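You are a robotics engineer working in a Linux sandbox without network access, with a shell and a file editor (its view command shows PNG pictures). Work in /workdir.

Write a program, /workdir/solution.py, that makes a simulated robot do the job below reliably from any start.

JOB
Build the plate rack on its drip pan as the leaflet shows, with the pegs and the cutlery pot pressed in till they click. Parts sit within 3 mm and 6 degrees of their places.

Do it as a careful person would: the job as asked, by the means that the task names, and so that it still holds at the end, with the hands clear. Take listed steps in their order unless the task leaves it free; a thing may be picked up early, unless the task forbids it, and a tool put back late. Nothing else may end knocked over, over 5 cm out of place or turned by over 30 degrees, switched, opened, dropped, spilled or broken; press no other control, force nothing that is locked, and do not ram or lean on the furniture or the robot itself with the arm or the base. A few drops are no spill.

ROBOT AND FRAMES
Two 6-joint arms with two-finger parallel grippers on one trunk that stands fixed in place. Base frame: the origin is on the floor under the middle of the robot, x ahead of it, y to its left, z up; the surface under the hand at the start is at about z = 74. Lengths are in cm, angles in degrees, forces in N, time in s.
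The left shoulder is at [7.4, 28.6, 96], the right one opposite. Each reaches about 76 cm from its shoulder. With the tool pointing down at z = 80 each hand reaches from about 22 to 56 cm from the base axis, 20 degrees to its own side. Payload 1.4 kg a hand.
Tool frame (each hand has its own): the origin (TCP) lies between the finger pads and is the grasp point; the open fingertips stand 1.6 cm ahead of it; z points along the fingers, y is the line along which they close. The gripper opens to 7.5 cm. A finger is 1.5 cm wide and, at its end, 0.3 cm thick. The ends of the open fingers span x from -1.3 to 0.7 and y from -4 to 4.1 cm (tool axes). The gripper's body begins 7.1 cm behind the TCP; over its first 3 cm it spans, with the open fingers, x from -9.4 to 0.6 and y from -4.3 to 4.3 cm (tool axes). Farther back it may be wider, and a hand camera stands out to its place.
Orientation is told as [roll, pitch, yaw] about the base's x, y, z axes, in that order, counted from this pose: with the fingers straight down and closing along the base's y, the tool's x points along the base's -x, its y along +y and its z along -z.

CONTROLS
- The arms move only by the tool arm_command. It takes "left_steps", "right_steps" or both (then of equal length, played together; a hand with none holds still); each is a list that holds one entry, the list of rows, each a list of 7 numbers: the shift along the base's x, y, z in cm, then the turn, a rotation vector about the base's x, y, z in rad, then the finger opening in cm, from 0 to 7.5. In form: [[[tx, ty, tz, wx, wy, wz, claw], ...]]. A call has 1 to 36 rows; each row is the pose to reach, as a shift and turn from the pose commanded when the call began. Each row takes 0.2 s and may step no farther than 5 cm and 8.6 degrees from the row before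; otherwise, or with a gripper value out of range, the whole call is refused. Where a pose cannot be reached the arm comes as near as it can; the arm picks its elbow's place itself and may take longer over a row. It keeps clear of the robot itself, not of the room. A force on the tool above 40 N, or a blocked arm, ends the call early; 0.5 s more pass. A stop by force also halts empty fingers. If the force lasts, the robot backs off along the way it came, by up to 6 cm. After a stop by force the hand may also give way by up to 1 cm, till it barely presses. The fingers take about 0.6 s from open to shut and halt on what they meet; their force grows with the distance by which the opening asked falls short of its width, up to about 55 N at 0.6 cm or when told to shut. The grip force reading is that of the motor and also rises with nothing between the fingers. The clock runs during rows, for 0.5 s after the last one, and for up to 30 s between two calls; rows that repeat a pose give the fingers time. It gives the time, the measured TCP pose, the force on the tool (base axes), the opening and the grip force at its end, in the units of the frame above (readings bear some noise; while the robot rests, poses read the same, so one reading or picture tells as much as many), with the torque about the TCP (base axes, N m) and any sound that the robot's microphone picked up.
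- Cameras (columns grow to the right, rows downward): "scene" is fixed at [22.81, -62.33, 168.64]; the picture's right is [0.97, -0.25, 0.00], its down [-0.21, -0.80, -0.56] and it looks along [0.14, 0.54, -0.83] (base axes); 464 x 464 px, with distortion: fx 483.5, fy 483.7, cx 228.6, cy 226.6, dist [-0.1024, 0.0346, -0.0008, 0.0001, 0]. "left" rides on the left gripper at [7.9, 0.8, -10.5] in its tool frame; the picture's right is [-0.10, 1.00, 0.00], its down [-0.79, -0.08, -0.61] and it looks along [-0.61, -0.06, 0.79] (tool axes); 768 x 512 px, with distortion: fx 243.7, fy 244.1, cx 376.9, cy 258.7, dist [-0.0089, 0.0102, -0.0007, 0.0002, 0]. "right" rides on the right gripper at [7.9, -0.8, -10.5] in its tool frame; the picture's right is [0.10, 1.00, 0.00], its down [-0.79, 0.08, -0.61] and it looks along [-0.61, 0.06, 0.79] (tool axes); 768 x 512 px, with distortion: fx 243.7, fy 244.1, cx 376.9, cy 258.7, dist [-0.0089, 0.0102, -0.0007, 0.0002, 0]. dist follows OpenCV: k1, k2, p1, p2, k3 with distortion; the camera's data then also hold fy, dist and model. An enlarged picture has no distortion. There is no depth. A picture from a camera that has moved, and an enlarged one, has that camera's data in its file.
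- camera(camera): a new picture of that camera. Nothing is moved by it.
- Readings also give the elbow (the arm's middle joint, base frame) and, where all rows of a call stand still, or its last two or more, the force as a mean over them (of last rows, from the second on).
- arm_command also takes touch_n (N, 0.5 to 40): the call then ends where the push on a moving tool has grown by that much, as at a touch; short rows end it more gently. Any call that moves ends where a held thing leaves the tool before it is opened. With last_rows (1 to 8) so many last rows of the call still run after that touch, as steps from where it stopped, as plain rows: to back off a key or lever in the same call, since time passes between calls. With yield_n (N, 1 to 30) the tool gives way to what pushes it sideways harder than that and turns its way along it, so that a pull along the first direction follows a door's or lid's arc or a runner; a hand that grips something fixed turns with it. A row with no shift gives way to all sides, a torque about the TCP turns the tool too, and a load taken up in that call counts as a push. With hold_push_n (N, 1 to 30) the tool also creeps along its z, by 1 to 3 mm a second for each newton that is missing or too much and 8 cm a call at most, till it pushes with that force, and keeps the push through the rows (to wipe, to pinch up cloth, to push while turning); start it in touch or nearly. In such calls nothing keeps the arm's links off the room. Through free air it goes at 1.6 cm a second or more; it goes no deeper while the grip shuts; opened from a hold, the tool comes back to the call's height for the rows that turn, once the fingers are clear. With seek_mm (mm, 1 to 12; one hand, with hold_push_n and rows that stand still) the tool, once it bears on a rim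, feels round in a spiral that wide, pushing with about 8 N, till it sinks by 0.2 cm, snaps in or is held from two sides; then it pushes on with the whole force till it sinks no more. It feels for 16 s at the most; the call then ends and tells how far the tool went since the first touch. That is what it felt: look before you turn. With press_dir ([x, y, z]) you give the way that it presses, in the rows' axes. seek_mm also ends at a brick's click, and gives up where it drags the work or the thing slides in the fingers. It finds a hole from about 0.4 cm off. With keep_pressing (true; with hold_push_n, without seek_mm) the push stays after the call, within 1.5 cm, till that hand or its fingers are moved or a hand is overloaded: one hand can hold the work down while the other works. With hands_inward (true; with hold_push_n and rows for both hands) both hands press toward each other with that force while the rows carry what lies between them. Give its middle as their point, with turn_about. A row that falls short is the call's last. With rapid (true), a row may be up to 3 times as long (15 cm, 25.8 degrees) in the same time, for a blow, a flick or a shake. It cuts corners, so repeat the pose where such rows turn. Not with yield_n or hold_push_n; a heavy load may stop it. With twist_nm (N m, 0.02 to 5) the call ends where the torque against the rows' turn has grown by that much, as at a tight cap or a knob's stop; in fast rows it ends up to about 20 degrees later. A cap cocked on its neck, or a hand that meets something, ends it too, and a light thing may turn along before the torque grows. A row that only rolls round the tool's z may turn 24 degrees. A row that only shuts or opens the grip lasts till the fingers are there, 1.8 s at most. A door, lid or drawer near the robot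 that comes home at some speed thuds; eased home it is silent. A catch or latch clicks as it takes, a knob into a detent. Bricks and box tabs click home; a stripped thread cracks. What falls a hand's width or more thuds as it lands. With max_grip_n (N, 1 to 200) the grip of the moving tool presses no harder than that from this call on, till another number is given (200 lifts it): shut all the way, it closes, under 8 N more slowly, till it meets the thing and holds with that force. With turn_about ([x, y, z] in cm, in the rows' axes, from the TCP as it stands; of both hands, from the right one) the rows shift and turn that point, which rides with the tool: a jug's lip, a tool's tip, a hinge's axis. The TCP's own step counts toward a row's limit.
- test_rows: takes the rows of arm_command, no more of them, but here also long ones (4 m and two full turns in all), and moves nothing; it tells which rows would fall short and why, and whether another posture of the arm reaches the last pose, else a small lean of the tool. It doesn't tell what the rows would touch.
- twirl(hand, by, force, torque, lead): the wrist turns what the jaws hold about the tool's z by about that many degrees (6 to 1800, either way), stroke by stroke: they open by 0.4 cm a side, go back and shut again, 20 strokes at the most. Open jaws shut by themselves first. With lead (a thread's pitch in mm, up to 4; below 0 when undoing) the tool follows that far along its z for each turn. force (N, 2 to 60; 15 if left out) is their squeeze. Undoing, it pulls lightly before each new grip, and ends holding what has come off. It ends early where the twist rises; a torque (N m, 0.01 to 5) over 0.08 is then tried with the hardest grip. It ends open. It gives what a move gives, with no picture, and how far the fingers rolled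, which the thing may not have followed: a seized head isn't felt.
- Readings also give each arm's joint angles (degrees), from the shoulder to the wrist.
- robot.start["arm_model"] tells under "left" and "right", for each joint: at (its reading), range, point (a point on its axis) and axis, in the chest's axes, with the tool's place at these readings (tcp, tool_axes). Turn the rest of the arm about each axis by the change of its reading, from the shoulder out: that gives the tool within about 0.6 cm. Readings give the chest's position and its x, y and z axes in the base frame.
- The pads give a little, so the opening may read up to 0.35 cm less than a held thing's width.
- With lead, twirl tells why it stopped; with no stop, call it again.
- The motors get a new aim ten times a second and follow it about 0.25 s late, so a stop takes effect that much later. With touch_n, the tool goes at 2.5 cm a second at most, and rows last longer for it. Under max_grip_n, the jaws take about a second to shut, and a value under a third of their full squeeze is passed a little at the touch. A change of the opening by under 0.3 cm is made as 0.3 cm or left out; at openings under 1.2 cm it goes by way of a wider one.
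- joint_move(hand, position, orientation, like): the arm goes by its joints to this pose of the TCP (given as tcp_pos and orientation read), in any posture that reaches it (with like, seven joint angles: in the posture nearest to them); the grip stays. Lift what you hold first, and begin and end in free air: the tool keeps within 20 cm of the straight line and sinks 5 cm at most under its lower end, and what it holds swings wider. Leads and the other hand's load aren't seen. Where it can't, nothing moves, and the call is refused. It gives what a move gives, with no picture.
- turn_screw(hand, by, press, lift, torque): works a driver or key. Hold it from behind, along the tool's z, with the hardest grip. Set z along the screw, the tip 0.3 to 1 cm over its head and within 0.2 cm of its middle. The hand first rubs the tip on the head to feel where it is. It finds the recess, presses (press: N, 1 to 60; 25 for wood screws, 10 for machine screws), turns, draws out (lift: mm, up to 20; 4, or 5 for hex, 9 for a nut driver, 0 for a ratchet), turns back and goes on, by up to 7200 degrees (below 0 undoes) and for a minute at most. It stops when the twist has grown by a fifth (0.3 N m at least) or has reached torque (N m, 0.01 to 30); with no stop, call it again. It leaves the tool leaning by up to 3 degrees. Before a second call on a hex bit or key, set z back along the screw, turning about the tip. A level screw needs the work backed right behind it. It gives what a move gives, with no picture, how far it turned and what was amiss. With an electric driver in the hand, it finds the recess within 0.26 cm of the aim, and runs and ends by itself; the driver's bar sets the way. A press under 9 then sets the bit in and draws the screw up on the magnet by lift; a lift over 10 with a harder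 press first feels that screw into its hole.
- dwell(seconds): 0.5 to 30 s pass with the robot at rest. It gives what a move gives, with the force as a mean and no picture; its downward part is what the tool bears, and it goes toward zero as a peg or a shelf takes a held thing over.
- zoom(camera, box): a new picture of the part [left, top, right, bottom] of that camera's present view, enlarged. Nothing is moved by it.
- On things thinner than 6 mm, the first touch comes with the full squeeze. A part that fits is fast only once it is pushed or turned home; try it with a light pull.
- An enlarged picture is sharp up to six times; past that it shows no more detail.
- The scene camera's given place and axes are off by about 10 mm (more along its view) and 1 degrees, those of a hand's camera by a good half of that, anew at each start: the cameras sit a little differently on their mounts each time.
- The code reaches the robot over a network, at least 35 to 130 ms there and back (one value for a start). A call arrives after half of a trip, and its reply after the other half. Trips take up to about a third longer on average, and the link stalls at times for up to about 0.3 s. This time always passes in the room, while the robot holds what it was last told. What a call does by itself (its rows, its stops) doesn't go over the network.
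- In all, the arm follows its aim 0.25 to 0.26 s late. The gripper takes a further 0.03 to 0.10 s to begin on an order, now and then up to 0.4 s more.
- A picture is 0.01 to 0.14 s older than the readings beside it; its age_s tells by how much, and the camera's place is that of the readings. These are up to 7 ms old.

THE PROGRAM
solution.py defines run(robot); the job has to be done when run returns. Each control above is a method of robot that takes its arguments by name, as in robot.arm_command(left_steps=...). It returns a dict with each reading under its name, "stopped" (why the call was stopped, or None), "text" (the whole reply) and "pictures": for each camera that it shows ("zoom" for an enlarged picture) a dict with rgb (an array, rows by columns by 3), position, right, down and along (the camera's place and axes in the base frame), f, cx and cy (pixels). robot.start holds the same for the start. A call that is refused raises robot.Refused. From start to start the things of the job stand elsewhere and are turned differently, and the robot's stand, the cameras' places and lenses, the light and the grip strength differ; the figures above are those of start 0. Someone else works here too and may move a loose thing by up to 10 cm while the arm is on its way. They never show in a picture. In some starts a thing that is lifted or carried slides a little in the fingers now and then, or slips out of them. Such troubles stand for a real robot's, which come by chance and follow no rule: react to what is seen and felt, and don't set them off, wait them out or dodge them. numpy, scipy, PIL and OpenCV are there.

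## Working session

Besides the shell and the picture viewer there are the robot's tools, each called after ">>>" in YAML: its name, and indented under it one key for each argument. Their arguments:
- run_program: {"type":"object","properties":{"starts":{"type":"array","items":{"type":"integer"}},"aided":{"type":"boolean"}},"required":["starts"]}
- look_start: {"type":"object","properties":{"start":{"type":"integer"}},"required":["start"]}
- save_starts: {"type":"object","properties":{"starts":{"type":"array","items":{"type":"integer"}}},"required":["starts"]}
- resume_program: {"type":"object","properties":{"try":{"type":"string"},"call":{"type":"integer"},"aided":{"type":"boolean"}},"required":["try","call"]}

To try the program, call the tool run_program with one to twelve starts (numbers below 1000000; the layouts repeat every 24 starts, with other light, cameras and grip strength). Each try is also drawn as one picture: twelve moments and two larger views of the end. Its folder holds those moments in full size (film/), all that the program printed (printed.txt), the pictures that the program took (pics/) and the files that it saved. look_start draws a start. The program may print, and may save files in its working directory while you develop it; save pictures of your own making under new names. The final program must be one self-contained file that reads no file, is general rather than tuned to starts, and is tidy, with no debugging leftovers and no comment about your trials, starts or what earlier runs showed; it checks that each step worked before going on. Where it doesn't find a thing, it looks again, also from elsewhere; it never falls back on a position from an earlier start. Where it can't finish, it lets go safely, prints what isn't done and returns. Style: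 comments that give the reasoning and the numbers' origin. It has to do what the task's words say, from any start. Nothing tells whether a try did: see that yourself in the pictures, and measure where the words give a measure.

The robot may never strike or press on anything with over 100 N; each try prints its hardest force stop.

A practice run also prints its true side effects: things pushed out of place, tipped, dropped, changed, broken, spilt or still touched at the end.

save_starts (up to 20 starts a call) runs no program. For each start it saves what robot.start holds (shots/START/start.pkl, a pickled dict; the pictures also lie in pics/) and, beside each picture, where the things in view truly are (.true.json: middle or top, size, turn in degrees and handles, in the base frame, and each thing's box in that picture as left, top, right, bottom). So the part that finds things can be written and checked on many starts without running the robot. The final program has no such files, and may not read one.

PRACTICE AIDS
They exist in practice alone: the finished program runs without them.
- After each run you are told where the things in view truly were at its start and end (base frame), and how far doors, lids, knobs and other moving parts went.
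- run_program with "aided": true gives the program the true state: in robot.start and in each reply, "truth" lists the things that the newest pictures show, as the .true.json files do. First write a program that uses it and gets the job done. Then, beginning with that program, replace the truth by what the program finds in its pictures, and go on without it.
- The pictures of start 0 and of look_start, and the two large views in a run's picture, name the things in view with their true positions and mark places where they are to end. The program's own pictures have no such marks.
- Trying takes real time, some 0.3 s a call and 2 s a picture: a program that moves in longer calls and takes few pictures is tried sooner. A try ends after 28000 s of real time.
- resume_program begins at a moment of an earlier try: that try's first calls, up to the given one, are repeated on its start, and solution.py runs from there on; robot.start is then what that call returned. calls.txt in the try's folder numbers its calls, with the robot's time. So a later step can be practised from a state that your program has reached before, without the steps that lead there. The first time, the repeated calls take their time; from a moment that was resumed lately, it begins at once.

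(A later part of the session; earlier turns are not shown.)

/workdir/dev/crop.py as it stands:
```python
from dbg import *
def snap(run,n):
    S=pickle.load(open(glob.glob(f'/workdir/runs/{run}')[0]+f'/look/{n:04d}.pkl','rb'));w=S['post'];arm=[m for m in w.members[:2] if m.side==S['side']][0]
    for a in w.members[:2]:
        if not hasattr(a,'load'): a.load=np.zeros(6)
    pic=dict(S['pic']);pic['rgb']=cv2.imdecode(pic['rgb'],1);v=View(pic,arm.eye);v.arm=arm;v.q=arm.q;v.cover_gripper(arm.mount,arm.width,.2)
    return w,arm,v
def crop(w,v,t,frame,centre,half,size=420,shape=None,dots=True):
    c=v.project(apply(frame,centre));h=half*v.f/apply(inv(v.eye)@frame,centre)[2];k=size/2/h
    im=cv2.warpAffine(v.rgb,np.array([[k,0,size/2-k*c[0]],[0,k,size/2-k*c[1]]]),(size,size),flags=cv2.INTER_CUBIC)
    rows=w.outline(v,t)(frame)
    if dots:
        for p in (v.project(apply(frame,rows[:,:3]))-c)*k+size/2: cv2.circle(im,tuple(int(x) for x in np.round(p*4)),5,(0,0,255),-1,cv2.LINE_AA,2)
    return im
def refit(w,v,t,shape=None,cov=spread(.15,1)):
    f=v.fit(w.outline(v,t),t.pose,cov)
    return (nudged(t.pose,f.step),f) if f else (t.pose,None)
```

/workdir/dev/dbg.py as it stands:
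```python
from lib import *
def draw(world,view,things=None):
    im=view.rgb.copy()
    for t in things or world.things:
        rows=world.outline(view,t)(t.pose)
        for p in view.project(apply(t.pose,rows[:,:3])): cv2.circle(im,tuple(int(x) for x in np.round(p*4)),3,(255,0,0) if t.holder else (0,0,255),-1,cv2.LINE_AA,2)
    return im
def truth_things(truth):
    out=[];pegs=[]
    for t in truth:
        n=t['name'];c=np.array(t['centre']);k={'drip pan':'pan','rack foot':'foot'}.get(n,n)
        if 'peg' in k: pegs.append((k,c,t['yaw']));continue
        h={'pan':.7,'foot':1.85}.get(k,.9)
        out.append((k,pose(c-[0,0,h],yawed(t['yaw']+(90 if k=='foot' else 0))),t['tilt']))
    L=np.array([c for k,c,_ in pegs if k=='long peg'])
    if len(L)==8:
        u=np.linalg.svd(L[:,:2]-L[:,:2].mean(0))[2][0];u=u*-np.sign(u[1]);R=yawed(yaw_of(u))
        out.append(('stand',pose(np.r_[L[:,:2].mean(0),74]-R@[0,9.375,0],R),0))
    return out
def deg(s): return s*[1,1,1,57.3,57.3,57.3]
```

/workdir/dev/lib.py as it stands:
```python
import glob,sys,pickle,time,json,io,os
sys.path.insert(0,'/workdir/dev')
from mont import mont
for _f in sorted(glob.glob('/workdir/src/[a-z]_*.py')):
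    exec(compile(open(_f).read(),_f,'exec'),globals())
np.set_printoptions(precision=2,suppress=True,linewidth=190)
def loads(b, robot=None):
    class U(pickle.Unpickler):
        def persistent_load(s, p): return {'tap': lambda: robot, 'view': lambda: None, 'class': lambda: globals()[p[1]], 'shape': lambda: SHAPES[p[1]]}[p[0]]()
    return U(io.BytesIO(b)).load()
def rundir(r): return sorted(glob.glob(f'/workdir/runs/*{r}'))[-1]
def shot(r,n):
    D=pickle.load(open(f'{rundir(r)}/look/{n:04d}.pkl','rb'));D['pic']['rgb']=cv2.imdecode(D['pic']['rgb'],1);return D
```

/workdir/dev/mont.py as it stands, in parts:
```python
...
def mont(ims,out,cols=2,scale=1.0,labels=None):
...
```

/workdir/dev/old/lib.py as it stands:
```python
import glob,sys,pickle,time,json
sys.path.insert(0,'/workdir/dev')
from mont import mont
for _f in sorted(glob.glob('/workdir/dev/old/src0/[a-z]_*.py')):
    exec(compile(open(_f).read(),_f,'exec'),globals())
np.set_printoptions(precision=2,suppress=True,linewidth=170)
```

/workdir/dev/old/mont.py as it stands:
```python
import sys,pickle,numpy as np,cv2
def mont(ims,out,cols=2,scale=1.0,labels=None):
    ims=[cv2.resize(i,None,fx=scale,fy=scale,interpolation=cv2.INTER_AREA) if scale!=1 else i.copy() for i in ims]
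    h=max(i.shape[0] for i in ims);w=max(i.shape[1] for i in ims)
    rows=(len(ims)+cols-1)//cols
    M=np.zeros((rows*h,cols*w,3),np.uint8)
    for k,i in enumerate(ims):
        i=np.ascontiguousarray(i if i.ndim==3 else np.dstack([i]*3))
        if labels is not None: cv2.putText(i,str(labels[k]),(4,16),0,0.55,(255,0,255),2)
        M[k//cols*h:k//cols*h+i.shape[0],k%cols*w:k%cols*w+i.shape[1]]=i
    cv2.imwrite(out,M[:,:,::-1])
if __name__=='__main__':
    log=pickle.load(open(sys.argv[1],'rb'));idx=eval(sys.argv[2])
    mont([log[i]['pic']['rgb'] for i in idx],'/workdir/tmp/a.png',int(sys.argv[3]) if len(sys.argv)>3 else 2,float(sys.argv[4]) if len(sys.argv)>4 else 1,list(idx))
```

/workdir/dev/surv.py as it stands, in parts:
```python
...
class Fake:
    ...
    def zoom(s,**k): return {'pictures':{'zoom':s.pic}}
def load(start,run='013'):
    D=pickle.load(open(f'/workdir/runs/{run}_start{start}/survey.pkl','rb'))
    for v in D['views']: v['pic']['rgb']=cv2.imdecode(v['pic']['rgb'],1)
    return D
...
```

```bash
cd /workdir && cat dev/hooks.py; cat dev/mont.py tmp/big.py tmp/crop.py; python dev/mont.py 2 1.0 016_start9:44,52,65,69
```

```text
# ======================================================================= development hooks
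import os, re, copy, traceback, pickle, time, io
np.set_printoptions(precision=2, suppress=True, linewidth=170)
LOG = open('log.txt', 'w'); CALLS = []
def say(*a): print(*a, file=LOG, flush=True)
def deg(s): return s * [1, 1, 1, 57.3, 57.3, 57.3]
class Tap:
    def __init__(s, r, n=0): s.r = r; s.start = r.start; s.Refused = r.Refused; s.n = n; s.truth = r.start.get('truth'); s.t = 0
    def __getattr__(s, name):
        def call(**k):
            out = getattr(s.r, name)(**k); s.n += 1; s.truth = out.get('truth') or s.truth; s.t = out.get('t', s.t)
            CALLS.append((name, k, {a: b for a, b in out.items() if a != 'pictures'}))
            for p in (out.get('pictures') or {}).values(): s.pic = p
            snd = [l for l in out['text'].split('\n') if re.search('sound|heard|click|thud|short|slid|slip|reach', l)]
            if out.get('stopped') or snd: say(f'  [{s.n}] STOP/SOUND', out.get('stopped'), snd)
            return out
        return call
class Pk(pickle.Pickler):
    def persistent_id(s, o):
        if isinstance(o, Tap): return ('tap',)
        if isinstance(o, View): return ('view',)
        if isinstance(o, type) and globals().get(o.__name__) is o and o.__module__ == Thing.__module__: return ('class', o.__name__)
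        if isinstance(o, Shape):
            for k, v in SHAPES.items():
                if v is o: return ('shape', k)
def dumps(o):
    f = io.BytesIO(); Pk(f, 2).dump(o); return f.getvalue()
def loads(b, robot=None):
    class U(pickle.Unpickler):
        def persistent_load(s, p): return {'tap': lambda: robot, 'view': lambda: None, 'class': lambda: globals()[p[1]], 'shape': lambda: SHAPES[p[1]]}[p[0]]()
    return U(io.BytesIO(b)).load()
def draw(world, view, things=None):
    im = view.rgb.copy()
    for t in things or world.things:
        rows = world.outline(view, t)(t.pose)
        for p in view.project(apply(t.pose, rows[:, :3])): cv2.circle(im, tuple(int(x) for x in np.round(p * 4)), 3, (255, 0, 0) if t.holder else (0, 0, 255), -1, cv2.LINE_AA, 2)
    return im
def brief(x):
    if isinstance(x, Arm): return x.side
    if isinstance(x, Thing): return x.kind
    if isinstance(x, Place): return x.name
    if isinstance(x, np.ndarray) and x.shape == (4, 4): return f'{x[:3, 3].round(1)}z{x[:3, 2].round(2)}'
    if isinstance(x, tuple): return '(' + ' '.join(map(brief, x)) + ')'
    if isinstance(x, (dict, list)): return '..'
    return str(x)
def install(tap):
    os.makedirs('look', exist_ok=True); os.makedirs('snap', exist_ok=True); look = Bench.look; see = World.see; line = []
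    def see2(self, thing, view, astray=None, riders=()):
        ok = see(self, thing, view, astray, riders); f = thing.last_fit
        if f: line.append(f'{"RK" if riders else thing.kind[:2]}{"*" if thing.holder else ""}{"+" if ok else "-"}{f.support*100:.0f}/{f.marks*100:.0f}:{norm(f.step[:3]):.2f}')
        return ok
    def look2(self, arm, *a, **k):
        del line[:]; pre = dumps(self); out = look(self, arm, *a, **k); n = tap.n
        say(f'  [{n}] look {arm.side[0]}', ' '.join(line))
        cv2.imwrite(f'look/{n:04d}.jpg', draw(self.world, self.view)[:, :, ::-1], [1, 88])
        pic = dict(tap.pic); pic['rgb'] = cv2.imencode('.jpg', pic['rgb'], [1, 96])[1]
        pickle.dump(dict(pre=pre, post=dumps(self), pic=pic, side=arm.side, truth=tap.truth, args=dumps((a, k))), open(f'look/{n:04d}.pkl', 'wb'))
        return out
    Bench.look = look2; World.see = see2
    def trace(cls, name, snap=False, after=None):
        old = getattr(cls, name)
        def new(self, *a, **k):
            name in ('line_up', 'lower', 'press', 'back_off', 'accept') or say(f'[{tap.n}] t{tap.t:.0f} {name}', *map(brief, a)); t0 = time.process_time()
            if snap:
                open(f'snap/{tap.n:04d}_{name}.pkl', 'wb').write(dumps(self)); pickle.dump(CALLS, open('calls.pkl', 'wb'))
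            out = old(self, *a, **k); dt = time.process_time() - t0
            if out is not None or after: say(f'   {name} ->', brief(out), after(self, *a) if after else '', f'cpu {dt:.0f}' if dt > 5 else '')
            return out
        setattr(cls, name, new)
    off = lambda self, place, thing, *a: str(self.offsets(place, thing).round(2).tolist()) + f' tilt {angle_between(thing.pose[:3, 2], UP):.1f} F {thing.holder.force if thing.holder else ""}'
    trace(Job, 'fetch', True); trace(Job, 'fit', True, off); trace(Job, 'choose'); trace(Job, 'recover', True); trace(Job, 'inspect', True); trace(Bench, 'set_down', True); trace(Bench, 'lose'); trace(Bench, 'survey', True)
    trace(Bench, 'pick', False, lambda self, arm, thing, grasp: f'inhand {deg(gap(inv(thing.frame), grasp))} w {arm.width}')
    trace(Bench, 'pass_over', True, lambda self, thing, m, grasp: f'inhand {deg(gap(inv(thing.frame), grasp))} w {thing.holder.width}')
    for name in 'line_up', 'lower', 'press', 'back_off', 'accept': trace(Job, name, False, off)
    push = Arm.push
    def push2(self, tool, force, through):
        push(self, tool, force, through); say(f'  [{tap.n}] push {force} miss {deg(gap(self.tool, tool))} F {self.force}')
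    Arm.push = push2
    steer = Arm.steer
    def steer2(self, tool, free=True):
        m0 = gap(self.tool, tool)[:3]; steer(self, tool, free)
        if not self.load.any(): say(f'  [{tap.n}] steer{"" if free else "*"} {m0} -> {gap(self.tool, tool)[:3]} F {self.force} play {np.degrees(self.errors[6]):.2f}')
    Arm.steer = steer2
    swap = World.swap_if_better
    def swap2(self, thing, view, l):
        out = swap(self, thing, view, l)
        if out: say('  SWAPPED', thing.kind, brief(thing.frame))
        return out
    World.swap_if_better = swap2
    recover = Job.recover; tap.troubles = 0
    def recover2(self, *a, **k):
        tap.troubles += 1
        if tap.troubles > OPT.get('troubles', 99) or time.time() > T0 + 60 * OPT.get('minutes', 999): raise KeyboardInterrupt
        return recover(self, *a, **k)
    Job.recover = recover2
    fetch = Job.fetch
    def fetch2(self, place):
        if time.time() > T0 + 60 * OPT.get('minutes', 999): raise KeyboardInterrupt
        return fetch(self, place)
    Job.fetch = fetch2
    places = leaflet_places
    globals()['leaflet_places'] = lambda *a: [p for p in places(*a) if not p.pressed or re.search(OPT.get('only', ''), p.name)]
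    old_find = find
    def find2(world, thing, views):
        t0 = time.process_time(); ok = old_find(world, thing, views); say('  find', thing.kind, ok, brief(thing.frame), f'yaw {yaw_of(thing.frame[:, 0]):.0f}' if ok else '', f'cpu {time.process_time() - t0:.0f}'); return ok
    globals()['find'] = find2
real_run = run; T0 = time.time()
def run(robot):
    RESUME = OPT.get('resume'); tap = Tap(robot, int(os.path.basename(RESUME)[:4]) if RESUME else 0); install(tap)
    try:
        if RESUME:
            job = loads(open(RESUME, 'rb').read(), tap); Job.__new__ = lambda cls, *a: job if a else object.__new__(cls); Job.__init__ = lambda *a: None
            if job.places: Job.plan = lambda self: None
        real_run(tap)
    except BaseException:
        say(traceback.format_exc()); print(traceback.format_exc()[-500:])
    pickle.dump(CALLS, open('calls.pkl', 'wb')); print('end', tap.n, 'calls', round(tap.t), 's', round((time.time() - T0) / 60), 'min')
import sys,pickle,numpy as np,cv2,glob
def mont(ims,out,cols=2,scale=1.0,labels=None):
    ims=[cv2.resize(i,None,fx=scale,fy=scale,interpolation=cv2.INTER_AREA) if scale!=1 else i.copy() for i in ims]
    h=max(i.shape[0] for i in ims);w=max(i.shape[1] for i in ims)
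    rows=(len(ims)+cols-1)//cols
    M=np.zeros((rows*h,cols*w,3),np.uint8)
    for k,i in enumerate(ims):
        i=np.ascontiguousarray(i if i.ndim==3 else np.dstack([i]*3))
        if labels is not None: cv2.putText(i,str(labels[k]),(4,16),0,0.55,(255,0,255),2)
        M[k//cols*h:k//cols*h+i.shape[0],k%cols*w:k%cols*w+i.shape[1]]=i
    cv2.imwrite(out,M[:,:,::-1])
if __name__=='__main__':
    # mont.py cols scale run:n,n,n run:n ...
    ims=[];lab=[]
    for a in sys.argv[3:]:
        r,ns=a.split(':');d=glob.glob(f'/workdir/runs/*{r}')[-1]
        for n in ns.split(','): ims.append(cv2.imread(f'{d}/look/{int(n):04d}.jpg')[:,:,::-1]);lab.append(f'{r}:{n}')
    mont(ims,'/workdir/tmp/a.png',int(sys.argv[1]),float(sys.argv[2]),lab)
import sys;sys.path.insert(0,'/workdir/dev')
from dbg import *
# big.py run n [scale] [l t r b]
run=sys.argv[1];sc=float(sys.argv[3]) if len(sys.argv)>3 else 2;ims=[]
for n in map(int,sys.argv[2].split(',')):
    D=shot(run,n);job=loads(D['post']);arm=[a for a in job.arms if a.side==D['side']][0]
    v=View(D['pic'],arm.eye);v.arm=arm;v.cover_gripper(arm.mount,arm.width,.2)
    l,t,r,b=map(int,sys.argv[4:8]) if len(sys.argv)>4 else (0,0,*v.size)
    M=np.float32([[sc,0,-l*sc+(sc-1)/2],[0,sc,-t*sc+(sc-1)/2]])
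    o=cv2.warpAffine(v.rgb,M,(int((r-l)*sc),int((b-t)*sc)),flags=cv2.INTER_CUBIC)
    for th in job.world.things:
        rows=job.world.outline(v,th)(th.pose)
        for p in v.project(apply(th.pose,rows[:,:3])): cv2.circle(o,tuple(int(x) for x in np.round(M@np.r_[p,1])),1,(255,0,0) if th.holder else (0,0,255),-1)
    ims.append(o)
mont(ims,'/workdir/tmp/a.png',1 if len(ims)==1 else 2,1,sys.argv[2].split(','))
import sys;sys.path.insert(0,'/workdir/dev')
from dbg import *
# crop.py run n,n,n  [half] [scale] : crops around the held thing's bottom, raw + outline
run=sys.argv[1];ims=[];lab=[];half=int(sys.argv[3]) if len(sys.argv)>3 else 60;sc=float(sys.argv[4]) if len(sys.argv)>4 else 3
for n in map(int,sys.argv[2].split(',')):
    D=shot(run,n);job=loads(D['post']);arm=[a for a in job.arms if a.side==D['side']][0]
    v=View(D['pic'],arm.eye);v.arm=arm;v.cover_gripper(arm.mount,arm.width,.2)
    t=job.held(arm) or job.world.things[-1];c=v.project(t.pose[:3,3]).astype(int)
    M=np.float32([[sc,0,-(c[0]-half)*sc+(sc-1)/2],[0,sc,-(c[1]-half)*sc+(sc-1)/2]])
    raw=cv2.warpAffine(v.rgb,M,(int(2*half*sc),)*2,flags=cv2.INTER_CUBIC);o=raw.copy()
    for th in job.world.things:
        rows=job.world.outline(v,th)(th.pose)
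        for p in v.project(apply(th.pose,rows[:,:3])): cv2.circle(o,tuple(int(x) for x in np.round(M@np.r_[p,1])),1,(255,0,0) if th.holder else (0,0,255),-1)
    ims+=[raw,o];lab+=[n,'']
ims=ims[::2]+ims[1::2];lab=lab[::2]+lab[1::2]
mont(ims,'/workdir/tmp/a.png',len(ims)//2,1,lab)
```

View /workdir/tmp/a.png

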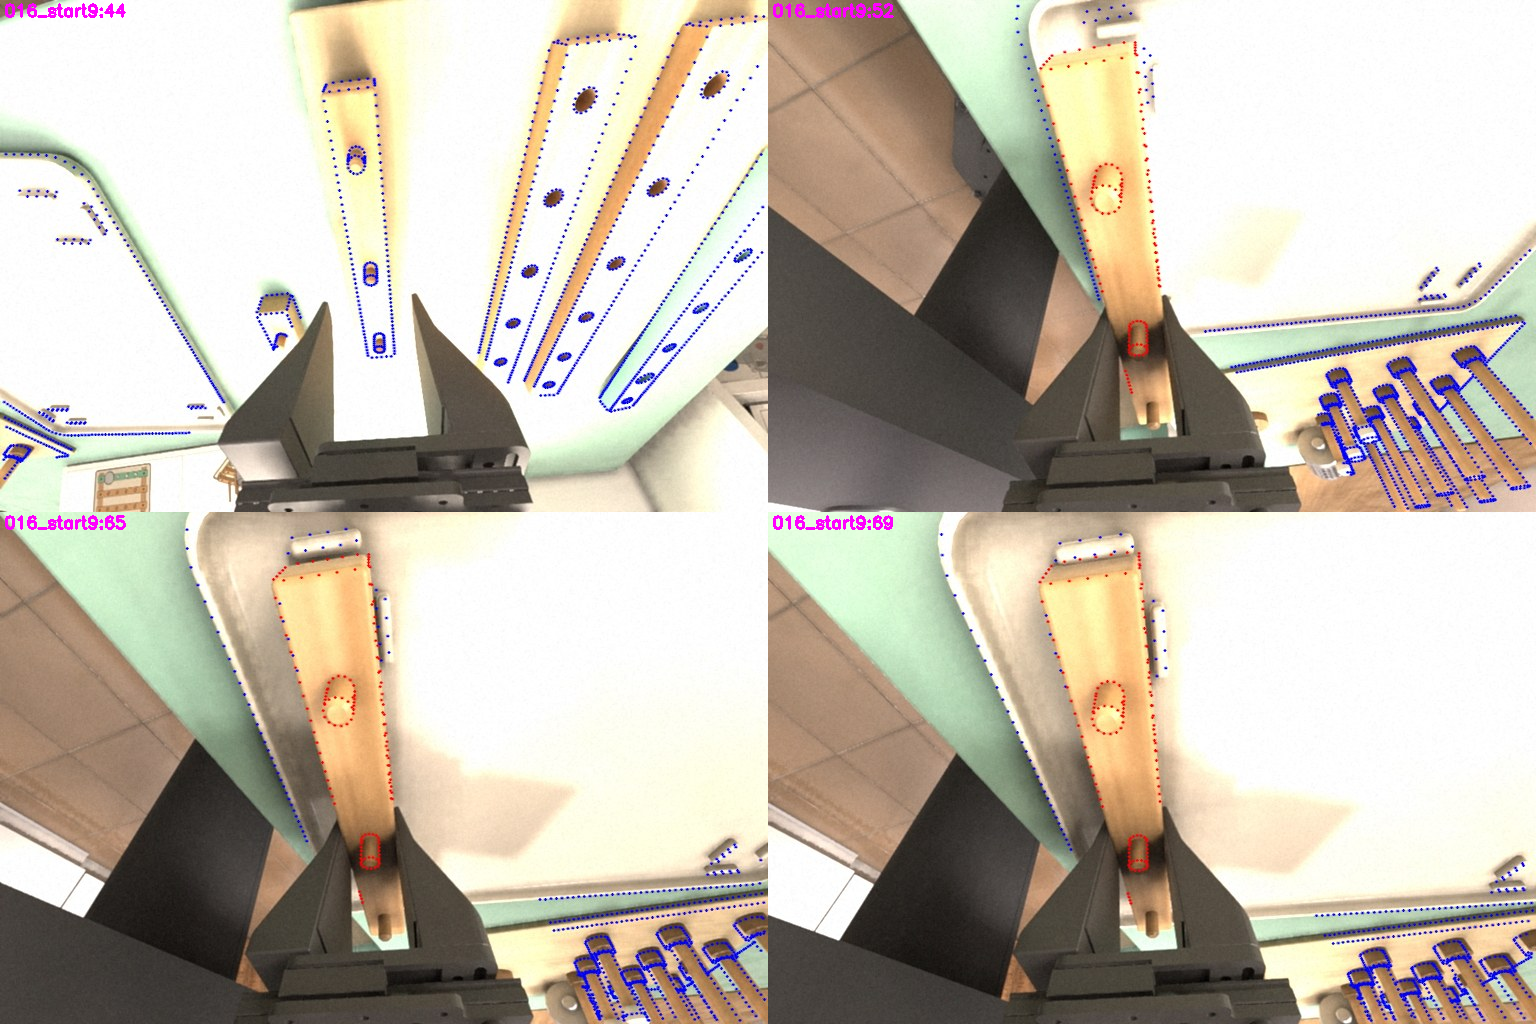

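```bash
cd /workdir && python dev/mont.py 4 0.5 016_start9:3,5,7,9,11,13,15,17,19,21,23,25,27,29,31,33,35,37,39,41; cat dev/t_find.py dev/surv.py; ls runs | tail -40
```

```text
from surv import *
def views_of(s):
    D=load(s);robot=Fake(D['start']);job=Job(robot);views=[]
    for v in sorted([v for v in D['views'] if v['st'] in STATIONS],key=lambda v:(v['side'],STATIONS.index(v['st']))):
        arm=visit(job,robot,v);job.look(arm,WIDE,fingers=sum(x.arm is arm for x in views)<3);views.append(job.view)
    return D,job,views
def match(k,T,tr):
    for kk,U,_ in tr:
        if kk==k and norm(T[:2,3]-U[:2,3])<2 and abs(wrap(yaw_of(T[:,2*(k=='pot')])-yaw_of(U[:,2*(k=='pot')]),360 if k in('green rail','stand','pot') else 180))<6: return True
if __name__=='__main__':
    for s in map(int,sys.argv[1:]):
        D,job,views=views_of(s);tr=truth_things(D['truth'])+[('pot',pickle.load(open(f'/workdir/tmp/pot{s}.pkl','rb'))[0],0)];w=job.world;t0=time.time();out=[]
        for n,t in enumerate(job.kit):
            rep=[];ok=find(w,t,views,rep);k=t.kind
            out.append(f"{k[:2]}{'' if ok and match(k,t.frame,tr) else '!!'} {max([v for v,T in rep if match(k,T,tr)]+[0])*100:.0f}/{max([v for v,T in rep if not match(k,T,tr)]+[0])*100:.0f}")
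        print(s,' | '.join(out),round(time.time()-t0),flush=True)
from dbg import *
class Fake:
    def __init__(s,start): s.start=start;s.pic=None
    def zoom(s,**k): return {'pictures':{'zoom':s.pic}}
def load(start,run='013'):
    D=pickle.load(open(f'/workdir/runs/{run}_start{start}/survey.pkl','rb'))
    for v in D['views']: v['pic']['rgb']=cv2.imdecode(v['pic']['rgb'],1)
    return D
def visit(job,robot,v):
    arm=job.arms[v['side']=='right'];arm.take(v['reply']);robot.pic=v['pic'];return arm
003_start0
004_start0
005_start1
005_start5
006_start0
006_start1
006_start2
006_start4
006_start8
006_start9
007_start8
008_start8
009_start4
010_start1
011_start1
012_start1
013_start0
013_start1
013_start10
013_start11
013_start2
013_start3
013_start4
013_start5
013_start6
013_start7
013_start8
013_start9
014_start1
014_start2
014_start4
015_start1
015_start2
015_start4
016_start0
016_start3
016_start5
016_start7
016_start8
016_start9
```

View /workdir/tmp/a.png

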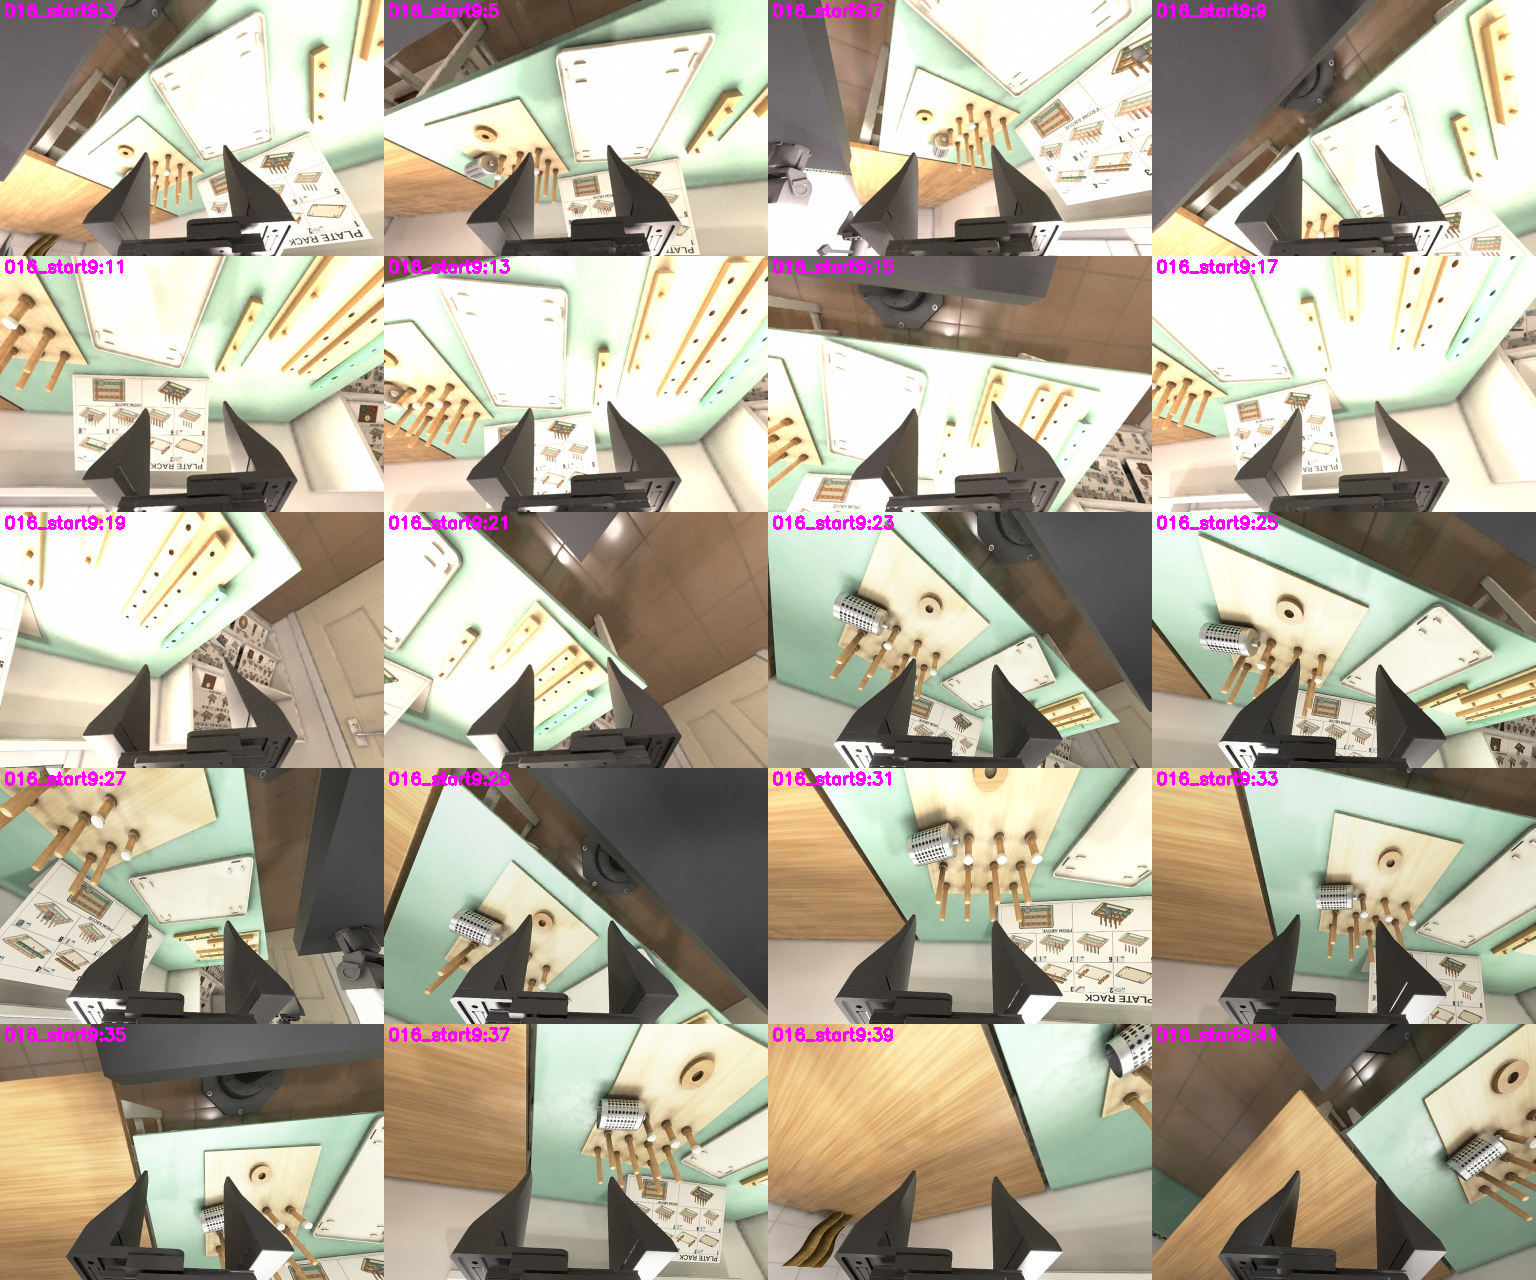

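```bash
cd /workdir && cat > solution.py <<'EOF'
import pickle, numpy as np, cv2
def run(robot):
    out=[]
    for box in ([84,0,684,400],[168,0,600,288],[0,0,768,512],[84,0,684,400],[184,0,584,267],[234,0,534,200],[84,0,384,200],[384,0,684,200],[84,0,684,200],[84,0,684,280],[284,0,484,400],[300,20,450,120],[84,0,684,400]):
        p=next(iter(robot.zoom(camera='left',box=box)['pictures'].values()))
        out.append((box,p)); print(box,p['rgb'].shape,round(p['f'],1),p['rgb'].mean().round(1),(p['rgb'].min(2)>245).mean().round(2))
    p=robot.camera(camera='left')['pictures']['left']; out.append((None,p))
    pickle.dump(out,open('z.pkl','wb'))
EOF
head -50 runs/016_start9/calls.txt | tail -10 | cut -c1-150
```

```text
41 48.6 s zoom
42 80.1 s arm_command
43 82.7 s arm_command
44 82.8 s zoom
45 84.3 s arm_command
46 86.0 s arm_command
47 86.1 s zoom
48 87.3 s arm_command
49 88.7 s arm_command
50 88.8 s zoom
```

>>> resume_program:
  try: "016_start9"
  call: 44

```text
start 9: the program ran to its end; ended at 84 s after 14 calls; force stops 0; side effects: none; picture: runs/017_start9/film.png
truly, at the start (base frame, cm): drip pan middle [42.7, 13.4, 74.7], turned -12.0 degrees; rack foot middle [38.9, 42.1, 76.6], turned -95.0 degrees; rack foot middle [50.9, 33.0, 75.8], turned -96.0 degrees; plain rail middle [43.9, 52.2, 75.7], turned -5.0 degrees; plain rail middle [44.4, 57.8, 75.7], turned -5.0 degrees; green rail middle [50.6, 66.3, 75.4], turned 0.0 degrees; long peg middle [58.5, -9.0, 80.7], turned -92.0 degrees; long peg middle [58.3, -15.0, 80.7], turned -92.0 degrees; long peg middle [58.1, -21.0, 80.7], turned -92.0 degrees; long peg middle [57.8, -27.0, 80.7], turned -92.0 degrees; long peg middle [52.3, -8.8, 80.7], turned -92.0 degrees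; long peg middle [52.1, -14.8, 80.7], turned -92.0 degrees; long peg middle [51.9, -20.8, 80.7], turned -92.0 degrees; long peg middle [51.6, -26.8, 80.7], turned -92.0 degrees; short peg middle [46.0, -8.6, 78.7], turned -92.0 degrees; short peg middle [45.8, -14.6, 78.7], turned -92.0 degrees
truly, at the end (base frame, cm): drip pan middle [42.7, 13.4, 74.7], turned -12.0 degrees; rack foot middle [38.9, 42.1, 76.6], turned -95.0 degrees; rack foot middle [50.9, 33.0, 75.8], turned -96.0 degrees; plain rail middle [43.9, 52.2, 75.7], turned -5.0 degrees; plain rail middle [44.4, 57.8, 75.7], turned -5.0 degrees; green rail middle [50.6, 66.3, 75.4], turned 0.0 degrees; long peg middle [58.5, -9.0, 80.7], turned -92.0 degrees; long peg middle [58.3, -15.0, 80.7], turned -92.0 degrees; long peg middle [58.1, -21.0, 80.7], turned -92.0 degrees; long peg middle [57.8, -27.0, 80.7], turned -92.0 degrees; long peg middle [52.3, -8.8, 80.7], turned -92.0 degrees; long peg middle [52.1, -14.8, 80.7], turned -92.0 degrees; long peg middle [51.9, -20.8, 80.7], turned -92.0 degrees; long peg middle [51.6, -26.8, 80.7], turned -92.0 degrees; short peg middle [46.0, -8.6, 78.7], turned -92.0 degrees; short peg middle [45.8, -14.6, 78.7], turned -92.0 degrees
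[84, 0, 684, 400] (512, 768, 3) 313.1 208.5 0.15
[168, 0, 600, 288] (512, 768, 3) 433.0 218.8 0.08
[0, 0, 768, 512] (512, 768, 3) 244.7 199.9 0.14
[84, 0, 684, 400] (512, 768, 3) 313.1 204.4 0.12
[184, 0, 584, 267] (512, 768, 3) 467.3 216.7 0.04
[234, 0, 534, 200] (512, 768, 3) 623.0 221.6 0.01
[84, 0, 384, 200] (512, 768, 3) 626.6 218.7 0.06
[384, 0, 684, 200] (512, 768, 3) 625.8 227.6 0.07
[84, 0, 684, 200] (512, 768, 3) 315.3 209.1 0.16
[84, 0, 684, 280] (512, 768, 3) 314.9 202.4 0.1
[284, 0, 484, 400] (512, 768, 3) 313.0 209.2 0.16
[300, 20, 450, 120] (512, 768, 3) 1245.8 220.6 0.02
[84, 0, 684, 400] (512, 768, 3) 313.1 201.1 0.1
```

```bash
cd /workdir && cat > tmp/z.py <<'EOF'
import sys,pickle;sys.path.insert(0,'dev')
from mont import *
Z=pickle.load(open(sys.argv[1]+'/z.pkl','rb'))
mont([p['rgb'] for b,p in Z],'tmp/a.png',4,.5,[b for b,p in Z])
EOF
python tmp/z.py runs/017_start9
```

```text
(no output)
```

View /workdir/tmp/a.png

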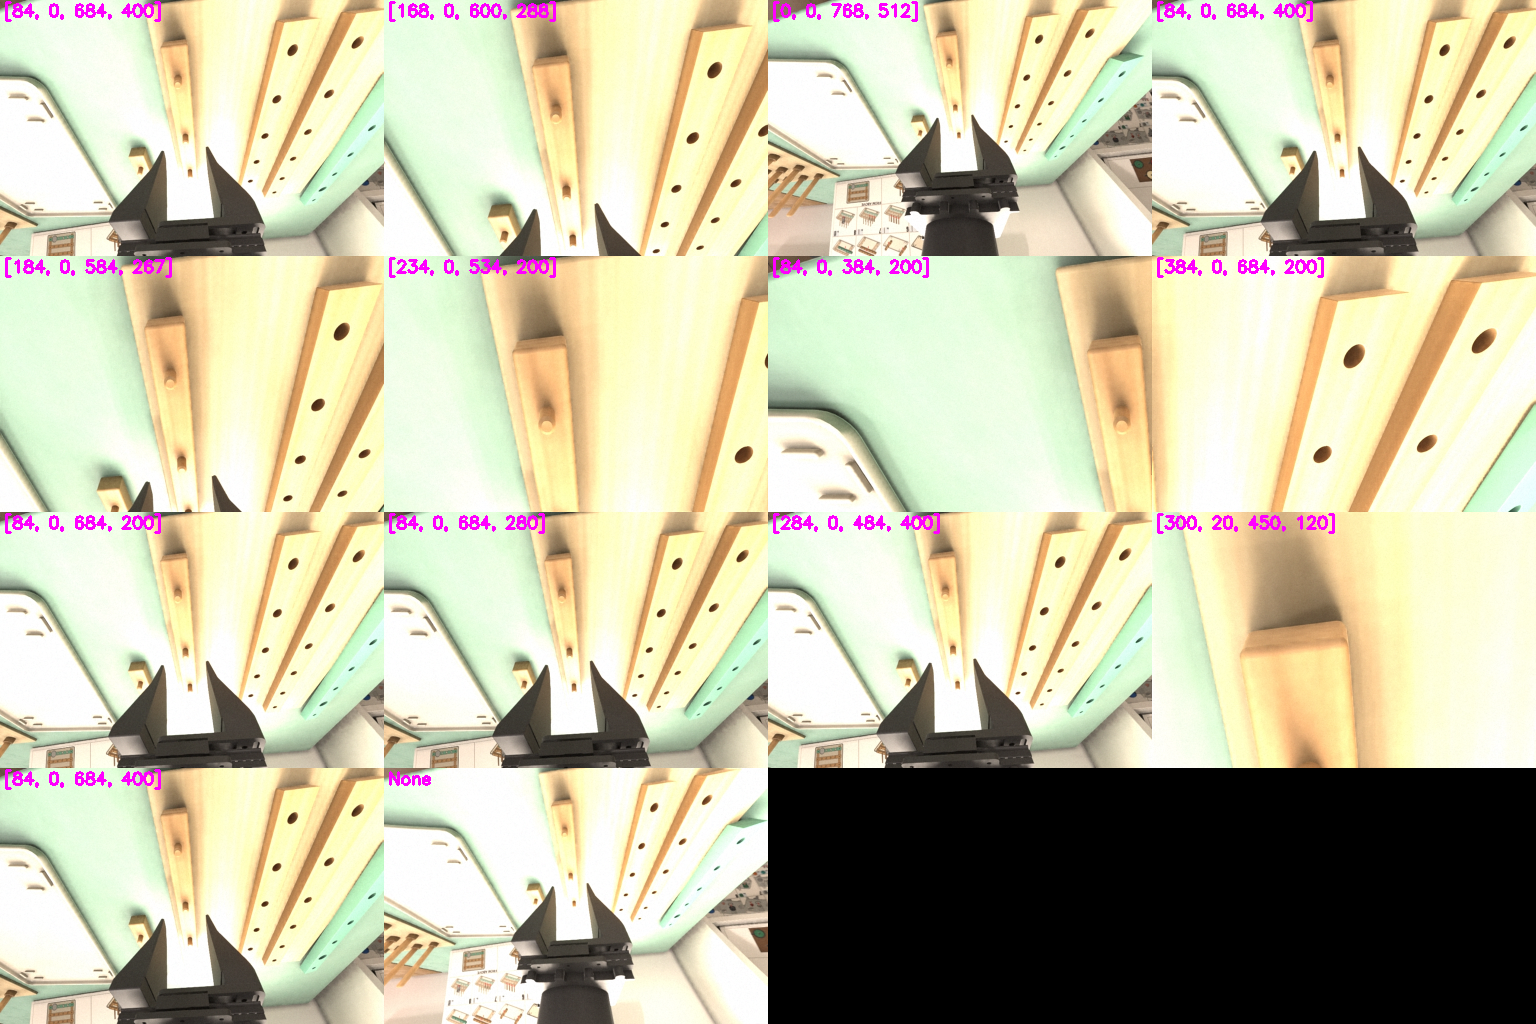

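```bash
cd /workdir && cat > solution.py <<'EOF'
import pickle, numpy as np, cv2
def run(robot):
    out=[];W=[84,0,684,400];B=[480,60,630,160];D=[84,300,234,400]
    for box in (W,W,B,W,W,B,B,B,W,W,D,W,W,W,'dwell',W,D,'dwell',W):
        if box=='dwell': robot.dwell(seconds=3); print('dwell'); continue
        p=next(iter(robot.zoom(camera='left',box=box)['pictures'].values()))
        out.append((box,p)); print(box,p['rgb'].mean().round(1),(p['rgb'].min(2)>245).mean().round(2),p['rgb'][80:120,30:70].mean((0,1)).round(1),p['rgb'][60:90,130:160].mean((0,1)).round(1))
    pickle.dump(out,open('z.pkl','wb'))
EOF
```

```text
(no output)
```

>>> resume_program:
  try: "016_start9"
  call: 65

```text
start 9: the program ran to its end; ended at 111 s after 19 calls; force stops 0; side effects: none; picture: runs/018_start9/film.png
truly, at the start (base frame, cm): drip pan middle [42.7, 13.4, 74.7], turned -12.0 degrees; rack foot middle [38.9, 42.1, 76.6], turned -95.0 degrees; rack foot middle [50.9, 33.0, 75.8], turned -96.0 degrees; plain rail middle [43.9, 52.2, 75.7], turned -5.0 degrees; plain rail middle [44.4, 57.8, 75.7], turned -5.0 degrees; green rail middle [50.6, 66.3, 75.4], turned 0.0 degrees; long peg middle [58.5, -9.0, 80.7], turned -92.0 degrees; long peg middle [58.3, -15.0, 80.7], turned -92.0 degrees; long peg middle [58.1, -21.0, 80.7], turned -92.0 degrees; long peg middle [57.8, -27.0, 80.7], turned -92.0 degrees; long peg middle [52.3, -8.8, 80.7], turned -92.0 degrees; long peg middle [52.1, -14.8, 80.7], turned -92.0 degrees; long peg middle [51.9, -20.8, 80.7], turned -92.0 degrees; long peg middle [51.6, -26.8, 80.7], turned -92.0 degrees; short peg middle [46.0, -8.6, 78.7], turned -92.0 degrees; short peg middle [45.8, -14.6, 78.7],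 turned -92.0 degrees
truly, at the end (base frame, cm): drip pan middle [42.7, 13.4, 74.7], turned -12.0 degrees; rack foot middle [36.6, 32.8, 75.2], turned 67.0 degrees; rack foot middle [50.9, 33.0, 75.8], turned -96.0 degrees; plain rail middle [43.9, 52.2, 75.7], turned -5.0 degrees; plain rail middle [44.4, 57.8, 75.7], turned -5.0 degrees; green rail middle [50.6, 66.3, 75.4], turned 0.0 degrees; long peg middle [58.5, -9.0, 80.7], turned -92.0 degrees; long peg middle [58.3, -15.0, 80.7], turned -92.0 degrees; long peg middle [58.1, -21.0, 80.7], turned -92.0 degrees; long peg middle [57.8, -27.0, 80.7], turned -92.0 degrees; long peg middle [52.3, -8.8, 80.7], turned -92.0 degrees; long peg middle [52.1, -14.8, 80.7], turned -92.0 degrees; long peg middle [51.9, -20.8, 80.7], turned -92.0 degrees; long peg middle [51.6, -26.8, 80.7], turned -92.0 degrees; short peg middle [46.0, -8.6, 78.7], turned -92.0 degrees; short peg middle [45.8, -14.6, 78.7], turned -92.0 degrees
[84, 0, 684, 400] 183.4 0.31 [56.8 50.1 43.9] [39.6 36.  31.6]
[84, 0, 684, 400] 185.6 0.33 [58.4 51.6 45.2] [41.  37.3 32.8]
[480, 60, 630, 160] 248.5 0.88 [254. 254. 254.] [254. 254. 254.]
[84, 0, 684, 400] 184.5 0.32 [57.5 50.7 44.5] [40.7 36.8 32.6]
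[84, 0, 684, 400] 181.1 0.28 [55.  48.6 42.4] [38.2 34.6 30.4]
[480, 60, 630, 160] 248.3 0.87 [254. 254. 254.] [254.1 254.2 254. ]
[480, 60, 630, 160] 246.7 0.81 [254.2 254.2 250.2] [251.4 254.1 242.9]
[480, 60, 630, 160] 246.5 0.8 [254.1 254.  248.4] [249.9 254.  241.2]
[84, 0, 684, 400] 186.3 0.34 [59.  52.1 45.8] [41.3 37.3 33. ]
[84, 0, 684, 400] 185.1 0.32 [57.9 51.2 44.9] [40.5 36.7 32.6]
[84, 300, 234, 400] 155.5 0.13 [86.4 82.9 77.1] [112.9 125.3 112.1]
[84, 0, 684, 400] 180.0 0.27 [54.1 47.7 41.8] [37.7 34.3 30.2]
[84, 0, 684, 400] 179.4 0.26 [53.7 47.4 41.5] [37.3 33.9 29.6]
[84, 0, 684, 400] 180.6 0.28 [54.5 48.  42.1] [38.1 34.3 30.3]
dwell
[84, 0, 684, 400] 176.7 0.22 [51.5 45.5 39.7] [36.  32.8 28.6]
[84, 300, 234, 400] 158.1 0.14 [88.8 85.2 79.4] [117.1 130.5 116.8]
dwell
[84, 0, 684, 400] 181.0 0.28 [54.2 47.8 41.9] [38.  34.4 30.1]
```

```bash
cd /workdir && cat > tmp/e.py <<'EOF'
import sys;sys.path.insert(0,'/workdir/dev')
from lib import *
for r in sys.argv[1:]:
  out=[]
  for f in sorted(glob.glob(rundir(r)+'/look/*.pkl'))[:42]:
    n=int(f[-8:-4]);D=shot(r,n);p=D['pic']['rgb'];out.append(f"{n}{D['side'][0]}:{p.mean():.0f}/{(p.min(2)>245).mean()*100:.0f}")
  print(r,' '.join(out))
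EOF
python tmp/e.py 016_start9 016_start0 016_start3 016_start5 016_start7 016_start8;python tmp/z.py runs/018_start9
```

```text
016_start9 3l:179/25 5l:175/17 7l:187/31 9l:160/23 11l:197/12 13l:210/33 15l:169/27 17l:218/40 19l:186/23 21l:160/18 23r:145/1 25r:159/1 27r:143/2 29r:119/0 31r:177/2 33r:154/0 35r:142/1 37r:163/1 39r:159/1 41r:122/0 44l:224/54 47l:210/30 50l:213/30 52l:170/27 53l:165/22 55l:184/31 57l:177/25 59l:175/24 61l:173/22 63l:173/22 65l:171/19 69l:180/27 73l:219/43 75l:216/43 78l:215/42 80l:179/32 84l:177/30 88l:209/30 101l:217/40 103l:216/43 108l:214/41 110l:171/27
016_start0 2l:139/0 4l:149/0 6l:146/0 8l:151/5 10l:166/0 12l:153/0 14l:118/0 16l:164/0 18l:140/0 20l:120/0 22r:154/2 24r:180/15 26r:152/1 28r:142/0 30r:176/1 32r:186/7 34r:182/14 36r:176/6 38r:163/1 40r:176/9 42l:139/0 44l:131/0 47l:130/0 49l:109/0 51l:102/0 53l:109/0 55l:113/0 57l:115/0 59l:100/0 61l:108/0 63l:97/0 65l:102/0 67l:105/0 69l:101/0 71l:108/0 73l:102/0 76l:103/0 78l:112/0 80l:94/0 82l:105/0 84l:104/0 86l:106/0
016_start3 2l:144/0 4l:147/0 6l:155/3 8l:123/0 10l:163/0 12l:166/0 14l:129/0 16l:158/0 18l:144/0 20l:123/0 22r:156/6 24r:168/8 26r:163/10 28r:134/2 30r:181/4 32r:192/18 34r:148/1 36r:175/4 38r:158/1 40r:159/13 43l:165/0 45l:141/0 48l:169/0 50l:154/6 52l:146/0 54l:148/0 56l:147/0 58l:153/0 60l:154/0 62l:153/0 64l:157/1 66l:148/0 68l:143/0 70l:154/1 72l:148/0 76l:143/0 79l:143/0 81l:172/0 83l:168/1 87l:155/0 89l:150/0 91l:144/0
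016_start5 2l:176/7 4l:161/0 6l:138/0 8l:154/4 10l:170/1 12l:162/0 14l:128/0 16l:158/1 18l:163/5 20l:156/4 22r:158/1 24r:180/5 26r:137/0 28r:146/1 30r:193/14 32r:196/13 34r:170/3 36r:185/9 38r:182/2 40r:172/3 43l:141/0 45l:143/0 48l:163/3 50l:158/0 52l:146/0 54l:157/0 58l:147/0 61l:161/0 64r:105/0 68r:110/0 76l:181/9 78l:172/2 80l:151/1 82l:172/0 84l:154/0 86l:156/5 88l:158/1 90l:166/4 93r:156/2 95r:186/14 97r:149/2 99r:183/6
016_start7 2l:144/0 4l:154/3 6l:156/7 8l:122/0 10l:161/0 12l:157/0 14l:126/3 16l:157/0 18l:131/0 20l:124/1 22r:130/0 24r:148/5 26r:136/1 28r:117/0 30r:171/0 32r:164/0 34r:138/1 36r:161/0 38r:171/4 40r:132/0 42l:151/1 45l:119/0 49l:134/0 51l:143/0 53l:149/0 55l:147/0 57l:148/0 59l:155/0 61l:143/0 63l:159/1 67l:159/0 69l:148/0 71l:157/3 73l:143/0 75l:145/0 77l:141/0 79l:151/0 82l:144/0 84l:160/4 86l:152/0 88l:156/0 90l:156/0
016_start8 3l:156/9 5l:158/8 7l:154/11 9l:140/9 11l:181/15 13l:184/11 15l:145/14 17l:197/15 19l:168/12 21l:133/7 23r:142/2 25r:153/10 27r:144/3 29r:121/1 31r:184/8 33r:165/3 35r:142/4 37r:176/6 39r:177/9 41r:130/1 43l:173/4 45l:158/5 48l:175/13 50l:210/33 52l:206/31 54l:214/44 57l:211/39 59l:207/32 61l:207/32 63l:206/31 65l:210/39 67l:202/27 69l:210/38 71l:202/27 73l:207/33 76l:202/27 78l:201/26 80l:218/50 82l:202/26 84l:211/40 85l:205/29 87l:212/42
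```

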